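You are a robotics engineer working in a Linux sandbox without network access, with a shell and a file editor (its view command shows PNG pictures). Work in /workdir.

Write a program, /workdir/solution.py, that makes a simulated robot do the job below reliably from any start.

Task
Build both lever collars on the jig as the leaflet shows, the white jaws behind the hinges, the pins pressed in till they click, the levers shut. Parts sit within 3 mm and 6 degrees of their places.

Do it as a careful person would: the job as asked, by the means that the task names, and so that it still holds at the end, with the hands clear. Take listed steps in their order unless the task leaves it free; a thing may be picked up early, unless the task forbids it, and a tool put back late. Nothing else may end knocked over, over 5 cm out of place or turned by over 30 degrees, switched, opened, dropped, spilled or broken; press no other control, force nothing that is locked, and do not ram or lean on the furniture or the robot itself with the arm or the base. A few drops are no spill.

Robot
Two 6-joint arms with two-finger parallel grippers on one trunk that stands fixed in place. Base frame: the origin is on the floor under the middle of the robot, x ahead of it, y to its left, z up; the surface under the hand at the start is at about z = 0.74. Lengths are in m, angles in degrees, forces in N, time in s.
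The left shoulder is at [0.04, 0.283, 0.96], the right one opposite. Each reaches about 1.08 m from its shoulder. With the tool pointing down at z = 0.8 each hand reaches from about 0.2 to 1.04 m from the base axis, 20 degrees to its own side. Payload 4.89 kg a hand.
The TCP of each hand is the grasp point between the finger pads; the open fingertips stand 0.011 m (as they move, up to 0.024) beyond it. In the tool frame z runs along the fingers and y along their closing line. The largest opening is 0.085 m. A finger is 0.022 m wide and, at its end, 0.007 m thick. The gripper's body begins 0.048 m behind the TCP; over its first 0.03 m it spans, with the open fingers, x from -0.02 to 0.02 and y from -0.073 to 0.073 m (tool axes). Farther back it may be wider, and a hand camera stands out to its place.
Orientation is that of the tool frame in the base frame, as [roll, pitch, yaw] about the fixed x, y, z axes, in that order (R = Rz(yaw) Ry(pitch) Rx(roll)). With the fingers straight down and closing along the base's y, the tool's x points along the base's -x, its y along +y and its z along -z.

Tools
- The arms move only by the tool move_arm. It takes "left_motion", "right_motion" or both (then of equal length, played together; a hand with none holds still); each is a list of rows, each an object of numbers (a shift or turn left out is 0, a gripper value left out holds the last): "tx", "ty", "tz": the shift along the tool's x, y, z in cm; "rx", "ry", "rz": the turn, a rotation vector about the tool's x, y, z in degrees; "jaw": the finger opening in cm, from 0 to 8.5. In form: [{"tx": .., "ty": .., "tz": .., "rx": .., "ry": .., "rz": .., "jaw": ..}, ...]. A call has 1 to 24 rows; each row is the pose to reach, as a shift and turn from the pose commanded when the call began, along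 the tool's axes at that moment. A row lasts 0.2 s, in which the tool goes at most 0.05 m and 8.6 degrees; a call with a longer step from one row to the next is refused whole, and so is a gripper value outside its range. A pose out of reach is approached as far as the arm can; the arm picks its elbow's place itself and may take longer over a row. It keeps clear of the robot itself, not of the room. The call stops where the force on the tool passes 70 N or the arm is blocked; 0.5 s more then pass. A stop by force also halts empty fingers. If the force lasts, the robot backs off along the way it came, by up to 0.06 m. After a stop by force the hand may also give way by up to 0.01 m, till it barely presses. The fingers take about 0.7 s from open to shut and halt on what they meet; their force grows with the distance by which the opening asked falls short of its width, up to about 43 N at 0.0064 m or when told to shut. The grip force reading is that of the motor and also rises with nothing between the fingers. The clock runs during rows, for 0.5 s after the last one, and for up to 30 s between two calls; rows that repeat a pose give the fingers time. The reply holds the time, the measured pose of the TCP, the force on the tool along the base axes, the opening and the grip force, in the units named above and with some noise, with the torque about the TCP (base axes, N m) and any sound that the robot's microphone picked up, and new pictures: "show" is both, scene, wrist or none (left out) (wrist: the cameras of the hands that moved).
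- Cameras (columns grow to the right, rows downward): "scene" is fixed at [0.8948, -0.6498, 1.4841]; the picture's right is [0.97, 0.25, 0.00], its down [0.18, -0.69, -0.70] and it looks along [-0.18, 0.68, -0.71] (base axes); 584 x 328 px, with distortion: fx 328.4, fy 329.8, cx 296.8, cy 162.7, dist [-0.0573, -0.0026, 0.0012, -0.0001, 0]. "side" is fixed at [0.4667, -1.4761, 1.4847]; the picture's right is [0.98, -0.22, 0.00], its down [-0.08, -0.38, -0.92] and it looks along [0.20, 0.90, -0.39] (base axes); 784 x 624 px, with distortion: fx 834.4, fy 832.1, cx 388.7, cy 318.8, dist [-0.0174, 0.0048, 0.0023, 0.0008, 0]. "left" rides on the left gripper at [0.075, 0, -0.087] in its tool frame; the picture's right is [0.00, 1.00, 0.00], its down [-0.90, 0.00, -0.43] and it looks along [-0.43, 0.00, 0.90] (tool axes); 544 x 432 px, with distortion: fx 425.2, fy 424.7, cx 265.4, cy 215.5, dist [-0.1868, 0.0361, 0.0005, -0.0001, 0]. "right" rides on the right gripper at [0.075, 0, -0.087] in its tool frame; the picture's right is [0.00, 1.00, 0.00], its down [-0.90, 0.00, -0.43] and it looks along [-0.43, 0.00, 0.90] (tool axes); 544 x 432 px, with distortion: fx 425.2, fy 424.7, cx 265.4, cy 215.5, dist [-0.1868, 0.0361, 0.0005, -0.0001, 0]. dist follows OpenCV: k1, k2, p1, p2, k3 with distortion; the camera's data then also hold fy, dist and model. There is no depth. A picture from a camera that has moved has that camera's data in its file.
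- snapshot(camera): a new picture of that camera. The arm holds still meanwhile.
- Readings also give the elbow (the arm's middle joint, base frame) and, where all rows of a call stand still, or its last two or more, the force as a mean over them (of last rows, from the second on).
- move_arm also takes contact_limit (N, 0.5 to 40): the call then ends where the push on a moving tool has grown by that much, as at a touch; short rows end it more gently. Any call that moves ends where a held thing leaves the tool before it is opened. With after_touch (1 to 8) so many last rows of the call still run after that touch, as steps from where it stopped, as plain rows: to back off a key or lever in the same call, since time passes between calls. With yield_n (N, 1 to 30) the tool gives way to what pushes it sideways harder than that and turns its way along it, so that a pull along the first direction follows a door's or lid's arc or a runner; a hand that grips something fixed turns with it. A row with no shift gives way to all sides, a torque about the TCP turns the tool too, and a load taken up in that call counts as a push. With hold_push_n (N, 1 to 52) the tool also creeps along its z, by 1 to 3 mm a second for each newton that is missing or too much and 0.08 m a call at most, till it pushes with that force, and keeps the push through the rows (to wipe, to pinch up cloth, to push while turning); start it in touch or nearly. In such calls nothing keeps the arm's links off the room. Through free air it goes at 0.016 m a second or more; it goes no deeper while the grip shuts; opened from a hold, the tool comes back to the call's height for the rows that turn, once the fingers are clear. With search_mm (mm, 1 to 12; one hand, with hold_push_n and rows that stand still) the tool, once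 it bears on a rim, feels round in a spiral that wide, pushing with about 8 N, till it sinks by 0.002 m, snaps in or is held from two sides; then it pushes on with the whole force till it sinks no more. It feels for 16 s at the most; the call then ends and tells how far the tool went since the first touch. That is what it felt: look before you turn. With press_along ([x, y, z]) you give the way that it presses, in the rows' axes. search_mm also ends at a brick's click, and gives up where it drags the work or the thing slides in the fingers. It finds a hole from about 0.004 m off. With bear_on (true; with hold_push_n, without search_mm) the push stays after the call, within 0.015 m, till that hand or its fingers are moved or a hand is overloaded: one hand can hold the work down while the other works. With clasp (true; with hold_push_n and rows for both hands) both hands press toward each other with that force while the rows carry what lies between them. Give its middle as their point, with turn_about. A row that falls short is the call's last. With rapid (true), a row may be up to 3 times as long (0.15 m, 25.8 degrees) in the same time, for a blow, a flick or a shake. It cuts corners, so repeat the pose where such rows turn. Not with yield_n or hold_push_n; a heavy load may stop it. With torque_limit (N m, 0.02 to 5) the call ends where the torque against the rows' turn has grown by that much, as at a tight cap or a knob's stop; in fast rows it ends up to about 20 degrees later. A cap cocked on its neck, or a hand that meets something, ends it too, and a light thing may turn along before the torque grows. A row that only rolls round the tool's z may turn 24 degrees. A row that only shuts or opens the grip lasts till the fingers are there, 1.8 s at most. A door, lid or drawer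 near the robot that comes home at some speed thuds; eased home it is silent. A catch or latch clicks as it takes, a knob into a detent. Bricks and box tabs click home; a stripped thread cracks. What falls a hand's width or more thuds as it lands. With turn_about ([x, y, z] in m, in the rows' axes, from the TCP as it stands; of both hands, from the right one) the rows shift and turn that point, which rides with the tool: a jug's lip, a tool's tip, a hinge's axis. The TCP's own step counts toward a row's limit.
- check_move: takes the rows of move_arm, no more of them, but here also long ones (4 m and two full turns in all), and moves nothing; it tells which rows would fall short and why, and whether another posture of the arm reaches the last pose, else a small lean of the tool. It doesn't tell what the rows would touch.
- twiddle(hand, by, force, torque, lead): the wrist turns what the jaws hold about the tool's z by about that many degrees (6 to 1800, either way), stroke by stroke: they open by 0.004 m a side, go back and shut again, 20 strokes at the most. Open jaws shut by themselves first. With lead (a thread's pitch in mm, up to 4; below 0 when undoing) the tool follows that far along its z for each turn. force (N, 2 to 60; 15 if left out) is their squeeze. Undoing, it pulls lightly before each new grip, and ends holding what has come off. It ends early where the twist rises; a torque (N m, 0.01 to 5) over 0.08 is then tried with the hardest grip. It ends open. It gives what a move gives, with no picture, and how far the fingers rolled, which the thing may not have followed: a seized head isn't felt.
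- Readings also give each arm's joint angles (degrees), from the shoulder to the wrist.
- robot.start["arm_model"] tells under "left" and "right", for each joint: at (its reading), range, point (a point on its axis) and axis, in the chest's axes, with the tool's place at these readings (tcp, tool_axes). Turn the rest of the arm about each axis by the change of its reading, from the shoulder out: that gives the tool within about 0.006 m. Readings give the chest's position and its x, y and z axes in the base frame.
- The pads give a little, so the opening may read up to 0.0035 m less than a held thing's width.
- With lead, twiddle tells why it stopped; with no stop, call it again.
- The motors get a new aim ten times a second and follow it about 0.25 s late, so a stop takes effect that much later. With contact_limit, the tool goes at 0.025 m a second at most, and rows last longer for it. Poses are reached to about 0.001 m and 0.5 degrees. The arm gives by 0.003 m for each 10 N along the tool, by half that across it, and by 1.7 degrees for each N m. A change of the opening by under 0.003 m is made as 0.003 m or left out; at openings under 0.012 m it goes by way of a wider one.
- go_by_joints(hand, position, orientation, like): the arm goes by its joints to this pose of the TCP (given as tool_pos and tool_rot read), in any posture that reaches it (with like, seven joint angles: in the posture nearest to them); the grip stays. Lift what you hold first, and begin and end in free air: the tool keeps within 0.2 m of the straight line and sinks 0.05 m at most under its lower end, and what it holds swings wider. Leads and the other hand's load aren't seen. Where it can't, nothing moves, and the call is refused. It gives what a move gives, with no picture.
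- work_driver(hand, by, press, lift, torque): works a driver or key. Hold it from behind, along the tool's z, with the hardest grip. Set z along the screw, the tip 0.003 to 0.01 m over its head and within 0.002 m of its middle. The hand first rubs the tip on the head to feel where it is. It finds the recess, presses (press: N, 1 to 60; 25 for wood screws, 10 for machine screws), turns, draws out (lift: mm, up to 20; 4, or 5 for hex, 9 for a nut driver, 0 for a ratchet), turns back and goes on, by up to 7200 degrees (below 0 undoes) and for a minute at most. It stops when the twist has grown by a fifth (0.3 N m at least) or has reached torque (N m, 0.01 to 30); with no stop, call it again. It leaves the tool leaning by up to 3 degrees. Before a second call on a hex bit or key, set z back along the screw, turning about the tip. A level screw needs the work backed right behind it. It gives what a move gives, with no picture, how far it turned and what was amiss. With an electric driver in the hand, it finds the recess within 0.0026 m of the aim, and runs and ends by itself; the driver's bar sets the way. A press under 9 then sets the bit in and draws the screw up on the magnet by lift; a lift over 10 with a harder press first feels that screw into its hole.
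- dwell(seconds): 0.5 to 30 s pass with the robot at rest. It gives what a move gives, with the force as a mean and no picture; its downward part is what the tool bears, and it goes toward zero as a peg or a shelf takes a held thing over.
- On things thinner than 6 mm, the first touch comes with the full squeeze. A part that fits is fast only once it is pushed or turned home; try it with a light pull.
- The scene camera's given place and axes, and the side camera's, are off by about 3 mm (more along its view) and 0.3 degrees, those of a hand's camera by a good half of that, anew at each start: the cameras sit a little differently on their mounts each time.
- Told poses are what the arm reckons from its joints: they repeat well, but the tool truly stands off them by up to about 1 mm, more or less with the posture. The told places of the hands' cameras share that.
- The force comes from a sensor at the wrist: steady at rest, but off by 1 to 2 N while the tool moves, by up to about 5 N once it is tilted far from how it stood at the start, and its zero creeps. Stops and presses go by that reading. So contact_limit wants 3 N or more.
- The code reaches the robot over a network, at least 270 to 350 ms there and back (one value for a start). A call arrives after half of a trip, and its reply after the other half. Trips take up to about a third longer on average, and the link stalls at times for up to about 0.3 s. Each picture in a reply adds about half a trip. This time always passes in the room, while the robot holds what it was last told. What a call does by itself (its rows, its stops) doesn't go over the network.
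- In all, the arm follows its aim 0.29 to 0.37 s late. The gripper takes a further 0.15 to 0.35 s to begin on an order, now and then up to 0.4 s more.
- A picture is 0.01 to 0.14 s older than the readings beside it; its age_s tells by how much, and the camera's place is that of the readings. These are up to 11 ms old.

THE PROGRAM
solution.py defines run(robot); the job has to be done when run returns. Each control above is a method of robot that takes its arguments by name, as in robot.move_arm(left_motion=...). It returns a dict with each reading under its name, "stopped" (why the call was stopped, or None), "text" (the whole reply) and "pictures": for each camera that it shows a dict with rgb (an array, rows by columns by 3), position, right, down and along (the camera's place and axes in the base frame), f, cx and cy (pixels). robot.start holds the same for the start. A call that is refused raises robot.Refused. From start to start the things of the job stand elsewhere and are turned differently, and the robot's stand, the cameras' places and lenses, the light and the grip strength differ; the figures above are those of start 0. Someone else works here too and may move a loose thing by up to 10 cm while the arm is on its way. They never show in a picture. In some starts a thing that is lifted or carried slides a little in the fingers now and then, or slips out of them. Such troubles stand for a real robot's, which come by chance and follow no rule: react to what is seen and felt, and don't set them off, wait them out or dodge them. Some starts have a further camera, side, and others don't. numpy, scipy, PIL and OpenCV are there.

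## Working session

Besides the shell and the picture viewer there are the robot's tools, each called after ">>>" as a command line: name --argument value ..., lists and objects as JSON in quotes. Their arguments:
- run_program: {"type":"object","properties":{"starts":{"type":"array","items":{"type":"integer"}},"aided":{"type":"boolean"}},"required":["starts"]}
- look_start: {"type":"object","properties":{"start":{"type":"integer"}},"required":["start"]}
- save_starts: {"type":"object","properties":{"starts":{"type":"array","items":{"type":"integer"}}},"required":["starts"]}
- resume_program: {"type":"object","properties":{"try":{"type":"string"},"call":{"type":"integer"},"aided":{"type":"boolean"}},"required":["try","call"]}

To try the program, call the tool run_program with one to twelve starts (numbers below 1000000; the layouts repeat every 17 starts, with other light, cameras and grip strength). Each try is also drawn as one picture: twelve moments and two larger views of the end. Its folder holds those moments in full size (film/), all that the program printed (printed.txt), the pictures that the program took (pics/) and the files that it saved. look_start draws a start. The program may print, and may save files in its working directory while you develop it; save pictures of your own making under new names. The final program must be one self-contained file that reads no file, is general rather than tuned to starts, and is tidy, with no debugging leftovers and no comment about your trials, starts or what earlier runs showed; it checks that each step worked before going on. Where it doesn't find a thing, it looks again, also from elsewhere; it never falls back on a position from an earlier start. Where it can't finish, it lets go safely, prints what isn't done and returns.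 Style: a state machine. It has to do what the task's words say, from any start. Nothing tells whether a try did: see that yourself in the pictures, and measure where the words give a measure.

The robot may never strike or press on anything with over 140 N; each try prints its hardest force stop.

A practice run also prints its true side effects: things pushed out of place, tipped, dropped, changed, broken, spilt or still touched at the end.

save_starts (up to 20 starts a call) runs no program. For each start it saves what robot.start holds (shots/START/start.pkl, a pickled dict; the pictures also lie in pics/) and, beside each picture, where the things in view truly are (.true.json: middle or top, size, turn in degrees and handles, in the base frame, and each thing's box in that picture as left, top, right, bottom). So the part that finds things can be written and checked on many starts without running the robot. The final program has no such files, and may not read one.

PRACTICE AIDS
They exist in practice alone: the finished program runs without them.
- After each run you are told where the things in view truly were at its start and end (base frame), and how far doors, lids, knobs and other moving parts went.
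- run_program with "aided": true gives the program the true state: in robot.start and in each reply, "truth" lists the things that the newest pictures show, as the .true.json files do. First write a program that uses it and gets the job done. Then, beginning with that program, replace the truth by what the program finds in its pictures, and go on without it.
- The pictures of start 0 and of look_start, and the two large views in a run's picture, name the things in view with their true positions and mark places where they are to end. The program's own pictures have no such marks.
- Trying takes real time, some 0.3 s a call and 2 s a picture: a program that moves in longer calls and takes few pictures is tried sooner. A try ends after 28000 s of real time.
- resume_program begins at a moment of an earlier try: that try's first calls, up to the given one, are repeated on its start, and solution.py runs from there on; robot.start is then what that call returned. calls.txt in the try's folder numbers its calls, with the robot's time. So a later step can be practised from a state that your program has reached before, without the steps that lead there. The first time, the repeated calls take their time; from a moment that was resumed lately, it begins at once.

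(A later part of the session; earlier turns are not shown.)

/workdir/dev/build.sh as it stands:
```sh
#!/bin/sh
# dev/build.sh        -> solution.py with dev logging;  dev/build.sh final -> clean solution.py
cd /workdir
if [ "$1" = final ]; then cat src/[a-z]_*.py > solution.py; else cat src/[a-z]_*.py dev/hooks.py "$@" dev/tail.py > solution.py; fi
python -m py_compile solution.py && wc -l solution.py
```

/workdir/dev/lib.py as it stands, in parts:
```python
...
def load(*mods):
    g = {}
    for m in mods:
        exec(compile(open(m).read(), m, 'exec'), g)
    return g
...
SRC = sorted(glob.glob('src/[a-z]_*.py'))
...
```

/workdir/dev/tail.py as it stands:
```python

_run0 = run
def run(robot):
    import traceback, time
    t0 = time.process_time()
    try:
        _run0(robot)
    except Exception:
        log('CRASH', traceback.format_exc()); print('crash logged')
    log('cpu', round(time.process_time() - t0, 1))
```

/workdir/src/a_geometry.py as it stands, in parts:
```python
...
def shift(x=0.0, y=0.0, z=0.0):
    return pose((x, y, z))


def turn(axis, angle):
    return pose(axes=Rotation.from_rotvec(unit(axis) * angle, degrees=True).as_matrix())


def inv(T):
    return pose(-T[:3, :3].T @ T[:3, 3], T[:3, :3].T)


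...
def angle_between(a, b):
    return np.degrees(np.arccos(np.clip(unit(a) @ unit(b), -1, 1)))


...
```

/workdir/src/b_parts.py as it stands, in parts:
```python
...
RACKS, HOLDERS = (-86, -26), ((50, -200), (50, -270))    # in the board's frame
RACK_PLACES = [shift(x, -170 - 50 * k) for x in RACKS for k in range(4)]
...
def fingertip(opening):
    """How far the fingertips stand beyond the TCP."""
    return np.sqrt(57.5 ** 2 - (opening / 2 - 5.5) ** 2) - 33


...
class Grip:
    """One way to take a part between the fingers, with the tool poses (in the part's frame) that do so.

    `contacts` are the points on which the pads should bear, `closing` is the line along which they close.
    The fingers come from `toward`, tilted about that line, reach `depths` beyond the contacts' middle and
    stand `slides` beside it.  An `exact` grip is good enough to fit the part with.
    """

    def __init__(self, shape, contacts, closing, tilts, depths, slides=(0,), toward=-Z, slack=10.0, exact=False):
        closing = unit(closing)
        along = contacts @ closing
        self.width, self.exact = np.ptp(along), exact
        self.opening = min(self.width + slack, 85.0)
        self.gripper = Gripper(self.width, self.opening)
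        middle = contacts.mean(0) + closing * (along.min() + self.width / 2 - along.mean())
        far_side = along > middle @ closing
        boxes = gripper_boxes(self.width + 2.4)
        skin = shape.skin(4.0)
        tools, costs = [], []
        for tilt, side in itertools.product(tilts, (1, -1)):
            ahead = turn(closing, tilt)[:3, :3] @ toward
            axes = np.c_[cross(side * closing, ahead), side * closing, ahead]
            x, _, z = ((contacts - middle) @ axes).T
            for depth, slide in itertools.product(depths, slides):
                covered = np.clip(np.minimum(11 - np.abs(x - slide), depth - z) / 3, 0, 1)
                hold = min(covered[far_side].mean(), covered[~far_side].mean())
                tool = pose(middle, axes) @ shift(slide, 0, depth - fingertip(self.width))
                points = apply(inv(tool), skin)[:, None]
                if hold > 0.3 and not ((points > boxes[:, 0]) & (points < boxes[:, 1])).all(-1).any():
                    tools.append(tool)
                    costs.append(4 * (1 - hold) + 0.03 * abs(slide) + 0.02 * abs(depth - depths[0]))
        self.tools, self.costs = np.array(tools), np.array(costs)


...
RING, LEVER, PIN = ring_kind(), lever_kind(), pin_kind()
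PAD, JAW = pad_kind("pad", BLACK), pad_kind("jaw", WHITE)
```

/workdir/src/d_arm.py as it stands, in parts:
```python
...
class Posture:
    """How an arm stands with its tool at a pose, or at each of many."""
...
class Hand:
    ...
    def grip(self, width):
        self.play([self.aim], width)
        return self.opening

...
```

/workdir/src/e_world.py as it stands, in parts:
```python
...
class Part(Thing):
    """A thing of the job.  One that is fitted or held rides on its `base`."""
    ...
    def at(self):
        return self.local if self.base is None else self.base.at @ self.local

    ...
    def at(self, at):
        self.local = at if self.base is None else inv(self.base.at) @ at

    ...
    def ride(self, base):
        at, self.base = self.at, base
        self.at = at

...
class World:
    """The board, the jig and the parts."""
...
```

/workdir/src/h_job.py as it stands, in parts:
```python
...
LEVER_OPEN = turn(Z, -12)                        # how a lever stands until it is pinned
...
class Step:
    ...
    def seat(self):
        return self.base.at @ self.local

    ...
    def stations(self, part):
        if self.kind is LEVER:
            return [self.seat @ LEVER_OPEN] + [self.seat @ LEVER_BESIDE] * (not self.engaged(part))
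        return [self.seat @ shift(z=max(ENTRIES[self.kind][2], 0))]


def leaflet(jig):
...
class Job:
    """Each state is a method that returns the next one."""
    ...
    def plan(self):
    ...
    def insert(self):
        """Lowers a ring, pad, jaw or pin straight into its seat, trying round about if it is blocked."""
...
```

```bash
cd /workdir && python - <<'E'
p='src/b_parts.py'; s=open(p).read()
s=s.replace('''    stand `slides` beside it.  An `exact` grip is good enough to fit the part with.
    """
''','''    stand `slides` beside it.  An `exact` grip is good enough to fit the part with; in it the camera should
    have a free view of the part's origin.
    """
''')
s=s.replace('''                    costs.append(4 * (1 - hold) + 0.03 * abs(slide) + 0.02 * abs(depth - depths[0]))
''','''                    blind = exact and inv(tool)[0, 3] < -25 and self.width < 30
                    costs.append(4 * (1 - hold) + 0.03 * abs(slide) + 0.02 * abs(depth - depths[0]) + 6 * blind)
''')
open(p,'w').write(s)
E
cat > dev/t8.py <<'E'
# offline planner scenarios
import sys; sys.path.insert(0,'dev')
from lib import *
g=load(*SRC); globals().update(g)
np.set_printoptions(precision=0,suppress=True)
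class Rb: start=pickle.load(open('shots/0/start.pkl','rb'))
def world(jx,jy):
    J=Job(Rb); W=J.world=World(shift(jx,jy,766)); J.steps=leaflet(W.jig)
    for k,pl in enumerate(RACK_PLACES): W.parts.append(Part(JAW if k in (0,6) else PAD, W.board.at@pl))
    for x,y in HOLDERS: W.parts.append(Part(PIN, W.board.at@shift(x,y)))
    return J,W
def show(J,step,part,tag):
    t=time.time(); J.step=step; step.part=None
    J.loose=lambda k:[part] if part else [p for p in J.world.parts if p.kind is k and not p.base]
    for _ in range(4):
        try: J.plan()
        except Trouble as e: print(tag,e); return
        L=J.leg; T=L.part.at@L.spin@L.tool; G=(step.stations(L.part)[0]@L.goal_spin if L.via is None else L.via)@L.tool
        print(f'{tag:14s}{L.hand.name:6s}cost {L.cost:.1f} grip {L.kind.grips.index(L.grip)} lean {angle_between(T[:3,2],-Z):.0f}->{angle_between(G[:3,2],-Z):.0f} roll {float(Posture(L.hand,T).roll):.0f}->{float(Posture(L.hand,G).roll):.0f} tip {(T@shift(z=fingertip(L.grip.width)))[:3,3]} via {None if L.via is None else (L.via[:3,3],L.via[2,:3].round(1))} {time.time()-t:.1f}s')
        if L.via is None: break
        L.part.at=L.via; part=L.part; tag='   then'; t=time.time()
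for jx,jy in ((727,-70),(827,-20),(677,-120)):
    print('=== jig',jx,jy)
    J,W=world(jx,jy); B=W.board.at
    for k,(p,yaw) in enumerate((((-60,190),120),((-110,330),-10))):
        r=Part(RING,B@shift(*p)@turn(Z,yaw)); W.parts.append(r); show(J,J.steps[k],r,'ring')
        r.at=J.steps[k].seat; r.ride(W.jig); J.steps[k].part=r
    for k in range(2,10):
        show(J,J.steps[k],None,J.steps[k].name[:14]); p=J.leg.part; p.at=J.steps[k].seat; p.ride(J.steps[k].base); J.steps[k].part=p
    for rest,yaw in ((0,0),(0,90),(0,180),(0,-90),(1,30),(1,200),(2,100),(2,-60)):
        l=Part(LEVER,B@shift(70,230)@turn(Z,yaw)@LEVER.rests[rest]); W.parts.append(l); show(J,J.steps[10+(yaw>50)],l,f'lever {rest} {yaw}'); W.parts.remove(l)
    for k in (10,11):
        l=Part(LEVER,J.steps[k].seat@LEVER_OPEN); W.parts.append(l); l.ride(J.steps[k].base)
    show(J,J.steps[12],None,'pin')
    for yaw,p in ((0,(75,-230)),(90,(30,-200)),(180,(75,-230)),(-60,(50,-235))):
        l=Part(PIN,B@shift(*p)@turn(Z,yaw)@PIN.rests[0]); W.parts.append(l); show(J,J.steps[13],l,f'pin lying {yaw}'); W.parts.remove(l)
    for rest,yaw in ((1,0),(2,100)):
        l=Part(PAD,B@shift(70,-100)@turn(Z,yaw)@PAD.rests[rest]); W.parts.append(l); show(J,J.steps[5],l,f'pad lying {rest}'); W.parts.remove(l)
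E
python dev/t8.py 2>&1 | cut -c1-200
```

```text
=== jig 727 -70
ring          left  cost 0.0 grip 0 lean 0->0 roll -91->-22 tip [705. 120. 764.] via None 0.1s
ring          left  cost 0.0 grip 0 lean 0->0 roll 127->-15 tip [655. 260. 764.] via None 0.1s
jaw in ring 1 right cost 0.6 grip 0 lean 0->0 roll -94->67 tip [ 679. -240.  770.] via None 0.2s
jaw in ring 2 right cost 0.6 grip 0 lean 0->0 roll -85->76 tip [ 739. -340.  770.] via None 0.1s
pad 1 in ring right cost 0.6 grip 0 lean 0->0 roll -94->-111 tip [ 739. -240.  770.] via None 0.5s
pad 2 in ring right cost 0.6 grip 0 lean 0->0 roll 90->-20 tip [ 739. -290.  770.] via None 0.3s
pad 3 in ring right cost 0.6 grip 0 lean 0->0 roll -90->-24 tip [ 679. -290.  770.] via None 0.3s
pad 1 in ring right cost 0.6 grip 0 lean 0->0 roll -85->-103 tip [ 679. -340.  770.] via None 0.2s
pad 2 in ring right cost 0.6 grip 0 lean 0->0 roll 99->-11 tip [ 739. -390.  770.] via None 0.1s
pad 3 in ring right cost 0.6 grip 0 lean 0->0 roll -80->-16 tip [ 679. -390.  770.] via None 0.1s
lever 0 0     left  cost 1.5 grip 0 lean 0->0 roll 132->-41 tip [818. 186. 760.] via None 0.1s
lever 0 90    left  cost 3.1 grip 0 lean 0->0 roll -135->-34 tip [809. 143. 760.] via None 0.1s
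lever 0 180   left  cost 3.1 grip 0 lean 0->0 roll -45->-34 tip [852. 134. 760.] via None 0.1s
lever 0 -90   left  cost 1.5 grip 0 lean 0->0 roll 42->-41 tip [861. 177. 760.] via None 0.1s
lever 1 30 no way to take the lever
lever 1 200 no way to take the lever
lever 2 100 no way to take the lever
lever 2 -60 no way to take the lever
pin           right cost 0.3 grip 0 lean 0->0 roll -1->-128 tip [ 815. -270.  786.] via None 1.1s
pin lying 0   right cost 8.1 grip 0 lean 14->70 roll 1->-8 tip [ 854. -300.  757.] via None 0.1s
pin lying 90 no way to take the pin
pin lying 180 right cost 19.1 grip 1 lean 1->1 roll 1->-35 tip [ 854. -300.  753.] via (array([ 879., -212.,  754.]), array([1., 0., 0.])) 1.8s
   then       right cost 7.1 grip 0 lean 22->62 roll 141->-11 tip [ 851. -196.  757.] via None 0.1s
pin lying -60 no way to take the pin
pad lying 1 no way to take the pad
pad lying 2 no way to take the pad
=== jig 827 -20
ring          left  cost 0.0 grip 0 lean 0->0 roll -96->-28 tip [805. 170. 764.] via None 0.1s
ring          left  cost 0.3 grip 0 lean 10->10 roll 126->-22 tip [754. 312. 764.] via None 0.1s
jaw in ring 1 right cost 0.9 grip 0 lean 10->10 roll -101->69 tip [ 779. -191.  770.] via None 0.2s
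jaw in ring 2 right cost 0.6 grip 0 lean 0->0 roll -90->74 tip [ 839. -290.  770.] via None 0.1s
pad 1 in ring right cost 3.4 grip 0 lean 20->20 roll -91->-107 tip [ 839. -188.  770.] via None 0.5s
pad 2 in ring right cost 0.9 grip 0 lean 10->10 roll 90->-22 tip [ 839. -239.  770.] via None 0.3s
pad 3 in ring right cost 1.6 grip 0 lean 10->10 roll -97->-25 tip [ 779. -241.  770.] via None 0.2s
pad 1 in ring right cost 0.9 grip 0 lean 10->10 roll -86->-102 tip [ 779. -289.  770.] via None 0.2s
pad 2 in ring right cost 0.6 grip 0 lean 0->0 roll 94->-13 tip [ 839. -340.  770.] via None 0.1s
pad 3 in ring right cost 0.6 grip 0 lean 0->0 roll -86->-17 tip [ 779. -340.  770.] via None 0.1s
lever 0 0     left  cost 1.6 grip 0 lean 0->0 roll 128->-47 tip [918. 236. 760.] via None 0.1s
lever 0 90    left  cost 11.9 grip 0 lean 10->10 roll -138->-102 tip [913. 196. 760.] via (array([793., 207., 752.]), array([0., 0., 1.])) 2.7s
   then       right cost 2.6 grip 0 lean 10->10 roll -145->-76 tip [766. 156. 760.] via None 0.1s
lever 0 180   left  cost 5.5 grip 0 lean 10->10 roll -51->-41 tip [953. 183. 761.] via None 0.1s
lever 0 -90   left  cost 4.6 grip 0 lean 10->10 roll 40->-48 tip [962. 228. 761.] via None 0.1s
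lever 1 30 no way to take the lever
lever 1 200 no way to take the lever
lever 2 100 no way to take the lever
lever 2 -60 no way to take the lever
pin           right cost 0.3 grip 0 lean 0->0 roll 0->-129 tip [ 915. -290.  786.] via None 0.9s
pin lying 0 no way to take the pin
pin lying 90 no way to take the pin
pin lying 180 no way to take the pin
pin lying -60 no way to take the pin
pad lying 1 no way to take the pad
pad lying 2 no way to take the pad
=== jig 677 -120
ring          left  cost 0.0 grip 0 lean 0->0 roll -86->-18 tip [655.  70. 764.] via None 0.1s
ring          left  cost 1.0 grip 0 lean 0->0 roll 133->-11 tip [605. 210. 764.] via None 0.1s
jaw in ring 1 right cost 0.6 grip 0 lean 0->0 roll -90->70 tip [ 629. -290.  770.] via None 0.1s
jaw in ring 2 right cost 0.6 grip 0 lean 0->0 roll -80->79 tip [ 689. -390.  770.] via None 0.1s
pad 1 in ring right cost 0.6 grip 0 lean 0->0 roll -90->-109 tip [ 689. -290.  770.] via None 0.5s
pad 2 in ring right cost 0.6 grip 0 lean 0->0 roll 95->-17 tip [ 689. -340.  770.] via None 0.3s
pad 3 in ring right cost 0.6 grip 0 lean 0->0 roll -85->-22 tip [ 629. -340.  770.] via None 0.2s
pad 1 in ring right cost 0.6 grip 0 lean 0->0 roll -79->-100 tip [ 629. -390.  770.] via None 0.2s
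pad 2 in ring right cost 0.6 grip 0 lean 0->0 roll 104->-8 tip [ 689. -440.  770.] via None 0.1s
pad 3 in ring right cost 0.6 grip 0 lean 0->0 roll -74->-13 tip [ 629. -440.  770.] via None 0.1s
lever 0 0     left  cost 1.7 grip 0 lean 0->0 roll 136->-36 tip [768. 136. 760.] via None 0.1s
lever 0 90    left  cost 4.1 grip 0 lean 0->0 roll -130->-29 tip [759.  93. 760.] via None 0.1s
lever 0 180   right cost 2.9 grip 0 lean 0->0 roll -81->-73 tip [802.  84. 760.] via None 0.1s
lever 0 -90   left  cost 1.7 grip 0 lean 0->0 roll 46->-36 tip [811. 127. 760.] via None 0.1s
lever 1 30 no way to take the lever
lever 1 200 no way to take the lever
lever 2 100 no way to take the lever
lever 2 -60 no way to take the lever
pin           right cost 0.3 grip 0 lean 0->0 roll 3->-126 tip [ 765. -320.  786.] via None 1.0s
pin lying 0   right cost 7.1 grip 0 lean 22->62 roll 4->-9 tip [ 801. -350.  757.] via None 0.1s
pin lying 90 no way to take the pin
pin lying 180 right cost 19.1 grip 1 lean 1->1 roll 5->-62 tip [ 800. -350.  753.] via (array([ 821., -270.,  754.]), array([1., 0., 0.])) 2.0s
   then       right cost 7.1 grip 0 lean 22->62 roll 111->-9 tip [ 805. -242.  757.] via None 0.1s
pin lying -60 no way to take the pin
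pad lying 1 no way to take the pad
pad lying 2 no way to take the pad
```

```bash
cd /workdir && dev/build.sh
```

```text
1969 solution.py
```

>>> run_program --starts '[2]' --aided true

```text
start 2: the program ran to its end; ended at 2443 s after 1042 calls; force stops 0; side effects: none; picture: runs/013_start2/film.png
truly, at the start (base frame, m): collar ring middle [0.661, 0.16, 0.77], turned 14.0 degrees; clamp jaw middle [0.629, -0.24, 0.767], turned 0.0 degrees; rubber pad middle [0.629, -0.29, 0.767], turned 0.0 degrees; rubber pad middle [0.629, -0.34, 0.767], turned 0.0 degrees; rubber pad middle [0.629, -0.39, 0.767], turned 0.0 degrees; cam lever middle [0.785, 0.105, 0.764], turned -64.0 degrees; collar ring middle [0.598, 0.282, 0.77], turned 85.0 degrees; clamp jaw middle [0.689, -0.34, 0.767], turned 0.0 degrees; rubber pad middle [0.689, -0.39, 0.767], turned 0.0 degrees; rubber pad middle [0.689, -0.24, 0.767], turned 0.0 degrees; rubber pad middle [0.689, -0.29, 0.767], turned 0.0 degrees; cam lever middle [0.77, 0.255, 0.764], turned 143.0 degrees; hinge pin middle [0.765, -0.27, 0.774], turned -90.0 degrees; hinge pin middle [0.765, -0.34, 0.774], turned -90.0 degrees; collar jig middle [0.677, -0.07, 0.762], turned -90.0 degrees; collar board middle [0.715, -0.07, 0.761], turned -90.0 degrees
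truly, at the end (base frame, m): collar ring middle [0.676, -0.005, 0.784], turned 179.0 degrees; clamp jaw middle [0.658, -0.006, 0.786], turned 175.0 degrees; rubber pad middle [0.686, 0.023, 0.786], turned 90.0 degrees; rubber pad middle [0.714, -0.121, 0.786], turned 1.0 degrees; rubber pad middle [0.662, -0.325, 0.755], turned 1.0 degrees; cam lever middle [0.648, -0.033, 0.784], turned 166.0 degrees; collar ring middle [0.677, -0.12, 0.784], turned 180.0 degrees; clamp jaw middle [0.657, -0.12, 0.786], turned -179.0 degrees; rubber pad middle [0.686, -0.147, 0.786], turned -96.0 degrees; rubber pad middle [0.713, -0.006, 0.786], turned -1.0 degrees; rubber pad middle [0.684, -0.034, 0.786], turned -91.0 degrees; cam lever middle [0.771, 0.255, 0.764], turned 143.0 degrees; hinge pin middle [0.765, -0.27, 0.774], turned -90.0 degrees; hinge pin middle [0.765, -0.34, 0.774], turned -90.0 degrees; spray bottle trigger middle [0.212, -0.702, 0.985], turned to -0.0 degrees (shut 0.0, open 20.0); collar jig middle [0.677, -0.07, 0.762], turned -90.0 degrees
truly, parts that move: spray bottle trigger turns from 0 (shut) to 20 (open) degrees: -0 at the start, -0 to -0 on the way, -0 at the end
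not done: ring 2, pad 2 in ring 2, pad 3 in ring 2, lever of ring 2, pin of ring 1, pin of ring 2, shutting the lever of ring 1, shutting the lever of ring 2
```

```bash
cd /workdir; R=runs/013_start2; wc -l $R/log.txt; head -150 $R/log.txt | cut -c1-170
```

```text
843 runs/013_start2/log.txt
[0] > find_jig t0
[6] > survey t13
[13]   calibrate [ 1.9 -1.3 -4.8  0.2 -0.1  0.2] [676.6 -70.1 765. ] y-0.2 t0.0 0.64 T:[-0.4 -0.1 -1.5] yaw 89.8 tilt 0/0
[26]   calibrate [ 0.4 -0.1 -2.2  0.1  0.1 -0.1] [676.8 -69.5 765.1] y0.0 t0.0 0.68 T:[-0.2  0.5 -1.4] yaw 90.0 tilt 0/0
[34]     sight board b0.56 e0.66 c0.92 n1314 d[ 0.3 -1.2 -0.1  0. ] T:[ 0.1 -0.7 -1.2] yaw 90.1 tilt 0/0
[34]   search ring at [723.2 219.3 768.8] cpu 10.8 b0.86 [652.5 158.4 751.7] y14.5 t0.1 T:[-0.3  0.5 -0.4] yaw 0.5 tilt 0/0
[34]   search ring at [723.2 219.3 768.8] cpu 9.8 b0.75 [596.1 274.4 751.8] y85.1 t0.3 T:[-1.1  0.8 -0.2] yaw 0.1 tilt 0/0
[34]   search lever at [699.9 243.8 763.3] cpu 15.0 b0.80 [772.8 284.8 751.2] y142.6 t0.0 T:[-0.4  1.3 -0.4] yaw -0.4 tilt 0/0
[34]   search lever at [699.9 243.8 763.3] cpu 10.7 b0.75 [769.   81.4 751.2] y-63.8 t0.0 T:[-0.5  0.5 -0.4] yaw 0.2 tilt 0/0
[34]   mounts [ 0.4 -0.1 -2.2  0.1  0.1 -0.1] [ 1.9 -1.3 -4.8  0.2 -0.1  0.2]
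[34]    jig True [676.8 -69.5 765.1] y0.0 t0.0
[34]    board True [715.1 -70.7 751.1] y0.1 t0.1
[34]    jaw True [ 628.4 -239.3  751.5] y-0.3 t0.1
[34]    pad True [ 628.5 -289.5  751.4] y0.3 t0.1
[34]    pad True [ 628.4 -340.2  751.4] y-0.3 t0.1
[34]    pad True [ 628.3 -390.5  751.4] y-0.1 t0.1
[34]    pad True [ 688.6 -239.2  751.3] y-0.4 t0.1
[34]    pad True [ 688.6 -290.2  751.2] y0.2 t0.1
[34]    jaw True [ 688.5 -340.6  751.4] y-0.2 t0.1
[34]    pad True [ 688.5 -391.   751.3] y0.6 t0.1
[34]    pin True [ 764.3 -271.2  751.3] y0.1 t0.1
[34]    pin True [ 764.9 -340.6  751. ] y0.1 t0.1
[34]    ring True [652.5 158.4 751.7] y14.5 t0.1
[34]    ring True [596.1 274.4 751.8] y85.1 t0.3
[34]    lever True [772.8 284.8 751.2] y142.6 t0.0
[34]    lever True [769.   81.4 751.2] y-63.8 t0.0
[34] > locate t90
[34] ## step: ring 1
[34] > plan t90
[34]   leg left cost 0.0 grip 2 part [652.5 158.4 751.7] y14.5 t0.1 lean 0 roll 71 via None cpu 0.1
[34] > approach t90
[36]     sight ring b0.77 e0.87 c0.94 n711 d[ 0.2 -0.3  0.4  0. ] T:[0.  0.3 0.1] yaw 0.6 tilt 0/0
[36] > pick t123
[40] > insert t132
[45]     sight jig b0.81 e0.89 c0.95 n215 d[ 0.4 -0.2  0.9  0.1] T:[ 0.1  0.3 -0.4] yaw 90.1 tilt 0/0
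[45]     sight ring* b0.71 e0.80 c0.94 n824 d[-0.3 -0.1  0.5  0.1] T:[-0.1  0.1  0.5] yaw 0.1 tilt 0/0
[45]     sight ring* b0.27 e0.32 c0.92 n833 d[-0.3 -0.2 -4.4 -0.2] T:[-0.   0.1 -4.4] yaw -0.2 tilt 0/0
[45]     sight ring* b0.19 e0.24 c0.89 n863 d[-0.   0.1 -8.2 -0.2] T:[ 0.   0.1 -8.3] yaw -0.2 tilt 1/0
[45]     sight ring* b0.19 e0.24 c0.89 n863 d[-0.5 -0.4 -9.1 -0.2] T:[-0.1  0.1 -9. ] yaw -0.2 tilt 1/0
[47]     feel True err [-0.2 -0.2  0.5 -0.2  0.1  0. ] F[ 0.1 -0.8  0.8]
[49] > check t150
[51]     sight jig b0.63 e0.88 c0.84 n291 d[ 0.1  0.5 -0.8  0. ] T:[ 0.3  0.9 -1.2] yaw 90.1 tilt 0/0
[51]     sight ring b0.77 e0.82 c0.97 n692 d[-0.   0.3 -0.3 -0.1] T:[-0.3  0.8  0.2] yaw 0.1 tilt 0/0
[51]   measure ring 1: True err [-0.1  0.   1.  -0.2 -0.  -0.1]
[51] ## step: ring 2
[51] > plan t153
[51]   leg left cost 0.0 grip 0 part [596.1 274.4 751.8] y85.1 t0.3 lean 0 roll -139 via None cpu 0.1
[51] > approach t153
[53]     sight ring b0.83 e0.87 c0.98 n741 d[ 0.5 -0.1  0.5 -0. ] T:[-0.6  0.7  0.2] yaw 0.1 tilt 0/0
[53] > pick t157
[57] > insert t166
[61]     sight jig b0.12 e0.85 c0.38 n175 d[-0.4  0.1 -0.2 -0.1] T:[-0.1  1.  -1.4] yaw 90.0 tilt 0/0
[61] ## trouble: the jig is not where it was
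[61] > recover t174
[61] > set_down t174
[65]     sight ring* b0.79 e0.84 c0.97 n939 d[ 0.1  0.1  0.3 -0. ] T:[-0.6  0.8  0.1] yaw -0.1 tilt 0/0
[65]     sight ring* b0.79 e0.84 c0.97 n938 d[ 0.1  0.   0.3 -0. ] T:[-0.6  0.8  0.1] yaw -0.1 tilt 0/0
[65]     sight ring* b0.19 e0.24 c0.89 n938 d[ 0.3  0.3 -4.3 -0.1] T:[-0.4  0.9 -4.5] yaw -0.1 tilt 1/0
[65]     sight ring* b0.12 e0.17 c0.86 n943 d[ 0.1 -0.  -9.1 -0.3] T:[-0.4  0.8 -9.4] yaw -0.3 tilt 0/0
[67]     feel True err [  88.  -394.2  -12.4   -0.2   -0.3  -95.3] F[ 0.2 -0.5  0.1]
[71]     sight ring b0.81 e0.86 c0.97 n762 d[-0.  -0.4 -0.3  0.5] T:[0.2 0.9 0.4] yaw 0.3 tilt 0/0
[71] > locate t192
[75] ## step: ring 2
[75] > plan t203
[75]   leg left cost 0.0 grip 0 part [596.5 274.5 752.4] y85.3 t0.2 lean 0 roll -138 via None cpu 0.1
[75] > approach t203
[77]     sight ring b0.81 e0.87 c0.96 n744 d[ 0.1 -0.  -0.1 -0. ] T:[0.3 0.9 0.3] yaw 0.3 tilt 0/0
[77] > pick t210
[81] > insert t218
[85]     sight jig b0.14 e0.96 c0.38 n175 d[-0.6 -0.4 -0.6 -0.1] T:[ 0.1  0.8 -1.5] yaw 90.0 tilt 0/0
[85] ## trouble: the jig is not where it was
[85] > recover t227
[85] > set_down t227
[90]     sight ring* b0.78 e0.85 c0.96 n940 d[-0.2 -0.1  0.4  0.1] T:[0.3 0.4 0.4] yaw 0.0 tilt 0/0
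[90]     sight ring* b0.20 e0.25 c0.89 n942 d[-0.1  0.1 -4.3  0.2] T:[ 0.3  0.5 -4.2] yaw 0.0 tilt 0/0
[90]     sight ring* b0.13 e0.18 c0.86 n943 d[-0.4 -0.2 -9.  -0. ] T:[ 0.3  0.5 -9. ] yaw -0.2 tilt 1/0
[90]     sight ring* b0.13 e0.17 c0.86 n938 d[-0.5 -0.3 -9.3 -0.1] T:[ 0.3  0.4 -9.3] yaw -0.2 tilt 1/0
[92]     feel True err [  88.8 -393.5  -13.    -0.2   -0.1  -94.7] F[ 0.4 -0.7  0.9]
[96]     sight ring b0.82 e0.86 c0.98 n765 d[-0.1 -0.1 -0.3 -0. ] T:[-0.1  0.9  0.2] yaw 0.4 tilt 0/0
[96] > locate t246
[100] ## step: ring 2
[100] > plan t256
[100]   leg left cost 0.1 grip 1 part [596.2 274.5 752.3] y85.4 t0.1 lean 0 roll -93 via None cpu 0.1
[100] > approach t256
[102]     sight ring b0.81 e0.88 c0.96 n709 d[0.1 0.2 0.2 0. ] T:[0.  1.  0.4] yaw 0.4 tilt 0/0
[102] > pick t261
[106] > insert t270
[110]     sight jig b0.44 e0.73 c0.77 n336 d[-0.7 -0.2  0.5 -0.1] T:[-0.3  0.8 -0.5] yaw 90.1 tilt 0/0
[110]     sight ring* b0.86 e0.88 c0.99 n916 d[-0.  -0.1  0.5  0. ] T:[-0.5  0.   0.2] yaw 0.2 tilt 0/0
[110]     sight ring* b0.87 e0.88 c0.99 n913 d[-0.  -0.1  0.5  0. ] T:[-0.5  0.   0.2] yaw 0.2 tilt 0/0
[110]     sight ring* b0.27 e0.30 c0.96 n914 d[ 1.4 -0.3 -6.9  0.5] T:[-0.  -0.2 -7.7] yaw 0.6 tilt 3/0
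[110]     sight ring* b0.22 e0.27 c0.91 n913 d[ -0.3  -0.2 -11.    0.4] T:[ -0.4  -0.2 -11.2] yaw 0.5 tilt 1/0
[112]     feel True err [-0.7  0.1  0.3 -0.1 -0.2  0.1] F[ 0.5 -0.3  0.6]
[114] > check t286
[116]     sight jig b0.42 e0.83 c0.71 n384 d[ 0.5 -0.3 -0.9 -0.2] T:[ 0.2  0.5 -1.4] yaw 89.9 tilt 0/0
[116]     sight ring b0.80 e0.86 c0.97 n689 d[-0.2  0.1 -0.1 -0. ] T:[-0.1  0.7  0.1] yaw 0.1 tilt 0/0
[116]   measure ring 2: True err [-0.2 -0.4  1.1 -0.1 -0.2  0.3]
[116] ## step: jaw in ring 1
[116] > plan t289
[116]   leg right cost 1.1 grip 0 part [ 628.4 -239.3  751.5] y-0.3 t0.1 lean 0 roll -95 via None cpu 0.2
[116] > approach t289
[119]     sight jaw b0.56 e0.69 c0.90 n50 d[ 0.6 -0.4  0.  -0.1] T:[0.1 0.3 0. ] yaw -0.4 tilt 0/0
[119]     sight jaw b0.44 e0.55 c0.90 n50 d[  0.6   0.7   0.  179.7] T:[0.1 1.4 0. ] yaw 179.5 tilt 0/0
[119] > pick t298
[123] > insert t306
[128]     sight jig b0.23 e0.90 c0.50 n198 d[-0.4 -0.5  0.  -0.1] T:[-0.2  0.  -1.4] yaw 89.8 tilt 0/0
[128]     sight ring b0.66 e0.72 c0.96 n474 d[-0.4 -0.7  0.3  0.1] T:[-0.4 -0.3  0.5] yaw -0.1 tilt 0/0
[128]     sight jaw* b0.78 e0.78 c1.00 n53 d[-0.2 -0.3  0.2 -0.8] T:[-0.3  0.6  0.4] yaw -1.1 tilt 2/1
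[128]     sight jaw* b0.75 e0.75 c1.00 n50 d[-0.1  1.1 -1.5 -1.2] T:[-0.3  0.5 -1.4] yaw -1.6 tilt 3/1
[128]     sight jaw* b0.58 e0.68 c0.93 n48 d[-0.1  0.5 -7.4 -1.3] T:[-0.4  0.1 -7.3] yaw -1.6 tilt 3/1
[128]     sight jaw* b0.51 e0.61 c0.92 n41 d[-0.2  0.9 -8.3 -0.5] T:[-0.6  0.4 -8.2] yaw -0.9 tilt 3/1
[130]     feel False err [-0.4 -0.5 17.  -0.3  0.1 -0.1] F[1.2 1.2 0.3]
[131] > check t324
[133]     sight jig b0.21 e0.81 c0.51 n207 d[-0.3 -0.5 -0.3 -0.1] T:[-0.1 -0.1 -1.6] yaw 89.7 tilt 0/0
[133]     sight ring b0.68 e0.77 c0.94 n506 d[ 0.2  0.1 -0.5  0.1] T:[-0.3 -0.2 -0. ] yaw -0.1 tilt 0/0
[133]     sight jaw b0.71 e0.72 c0.99 n46 d[  0.4  -0.5 -17.6  -1.1] T:[-0.5 -0.3  0.5] yaw 2.7 tilt 1/0
[133]     sight jaw b0.33 e0.48 c0.83 n48 d[ -0.4  -0.8 -13.6   1.1] T:[-1.3 -0.6  4.5] yaw 4.9 tilt 1/0
[133]     sight jaw b0.20 e0.37 c0.73 n59 d[ 0.4 -0.3 -4.9 -0.3] T:[-0.5 -0.1 13.2] yaw 3.5 tilt 0/0
[133]     sight jaw b0.15 e0.39 c0.61 n63 d[-0.2 -0.2  2.   1. ] T:[-1.   0.1 20.1] yaw 4.8 tilt 1/0
[133]   measure jaw in ring 1: True err [-0.7  0.1 -0.1 -0.2 -0.6 -1.2]
[133] ## step: jaw in ring 2
[133] > plan t327
[133]   leg right cost 0.6 grip 0 part [ 688.5 -340.6  751.4] y-0.2 t0.1 lean 0 roll -85 via None cpu 0.1
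[133] > approach t327
[136]     sight jaw b0.57 e0.71 c0.89 n50 d[ 0.5  0.9  0.  -0.7] T:[-0.   0.3 -0.1] yaw -0.9 tilt 0/0
[136]     sight jaw b0.48 e0.59 c0.90 n50 d[  0.5   1.8   0.1 179. ] T:[ 0.   1.2 -0.1] yaw 178.8 tilt 0/0
[136] > pick t336
[140] > insert t344
[145]     sight jig b0.54 e0.73 c0.86 n327 d[ 0.1 -0.7  0.3 -0.1] T:[ 0.3 -0.3 -1.1] yaw 89.8 tilt 0/0
[145]     sight ring b0.66 e0.75 c0.94 n470 d[-0.2 -0.   0.1 -0.1] T:[-0.3  0.   0.5] yaw -0.1 tilt 0/0
[145]     sight jaw* b0.72 e0.77 c0.97 n49 d[ 0.1 -0.5 -0.7 -1. ] T:[-0.3  0.2  0.2] yaw -1.0 tilt 2/0
[145]     sight jaw* b0.71 e0.73 c0.99 n52 d[ 0.  -0.2 -1.1 -0.7] T:[-0.1  0.4 -0.2] yaw -0.7 tilt 2/0
[145]     sight jaw* b0.47 e0.53 c0.94 n50 d[ 0.1  0.4 -7.6 -1.1] T:[-0.2  0.  -6.8] yaw -1.1 tilt 3/0
[145]     sight jaw* b0.39 e0.49 c0.89 n47 d[ -0.1   0.  -11.3  -0.8] T:[ -0.3   0.  -10.5] yaw -0.8 tilt 1/0
[147]     feel False err [ 0.   0.1 16.8  0.   0.1 -0. ] F[-0.3  0.7 -0.2]
[148] > check t361
[150]     sight jig b0.53 e0.77 c0.83 n442 d[-0.1  0.3 -0.2  0.1] T:[ 0.2  0.1 -1.3] yaw 89.8 tilt 0/0
[150]     sight ring b0.72 e0.77 c0.97 n510 d[-0.2 -0.1  0.3 -0.1] T:[-0.5  0.3  0.6] yaw -0.0 tilt 0/0
[150]     sight jaw b0.89 e0.92 c0.98 n31 d[ -0.1   0.3 -17.    0.2] T:[-0.5  0.2  1. ] yaw -0.9 tilt 0/0
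[150]     sight jaw b0.70 e0.83 c0.92 n34 d[ -0.1   0.  -13.4   0.4] T:[-0.4 -0.1  4.6] yaw -0.7 tilt 0/0
[150]     sight jaw b0.27 e0.50 c0.74 n39 d[ 0.1  0.3 -5.2  0.2] T:[-0.3  0.2 12.8] yaw -0.9 tilt 0/0
[150]     sight jaw b0.19 e0.44 c0.66 n42 d[0.1 0.2 0.4 0.2] T:[-0.2  0.  18.4] yaw -0.9 tilt 0/0
[150]   measure jaw in ring 2: True err [-0.2  0.1 -0.3 -0.1 -0.1  0.1]
[150] ## step: pad 1 in ring 1
[150] > plan t365
[150]   leg right cost 0.6 grip 0 part [ 688.6 -239.2  751.3] y-0.4 t0.1 lean 0 roll -95 via None cpu 0.5
[150] > approach t365
[153]     sight pad b0.42 e0.51 c0.90 n48 d[ 1.7 -0.3  0.  -0.2] T:[ 1.3  0.6 -0.2] yaw -0.7 tilt 0/0
[153]     sight pad b0.30 e0.37 c0.90 n48 d[  1.7   0.9   0.  179.4] T:[ 1.3  1.7 -0.2] yaw 179.0 tilt 0/0
[153] > pick t374
```

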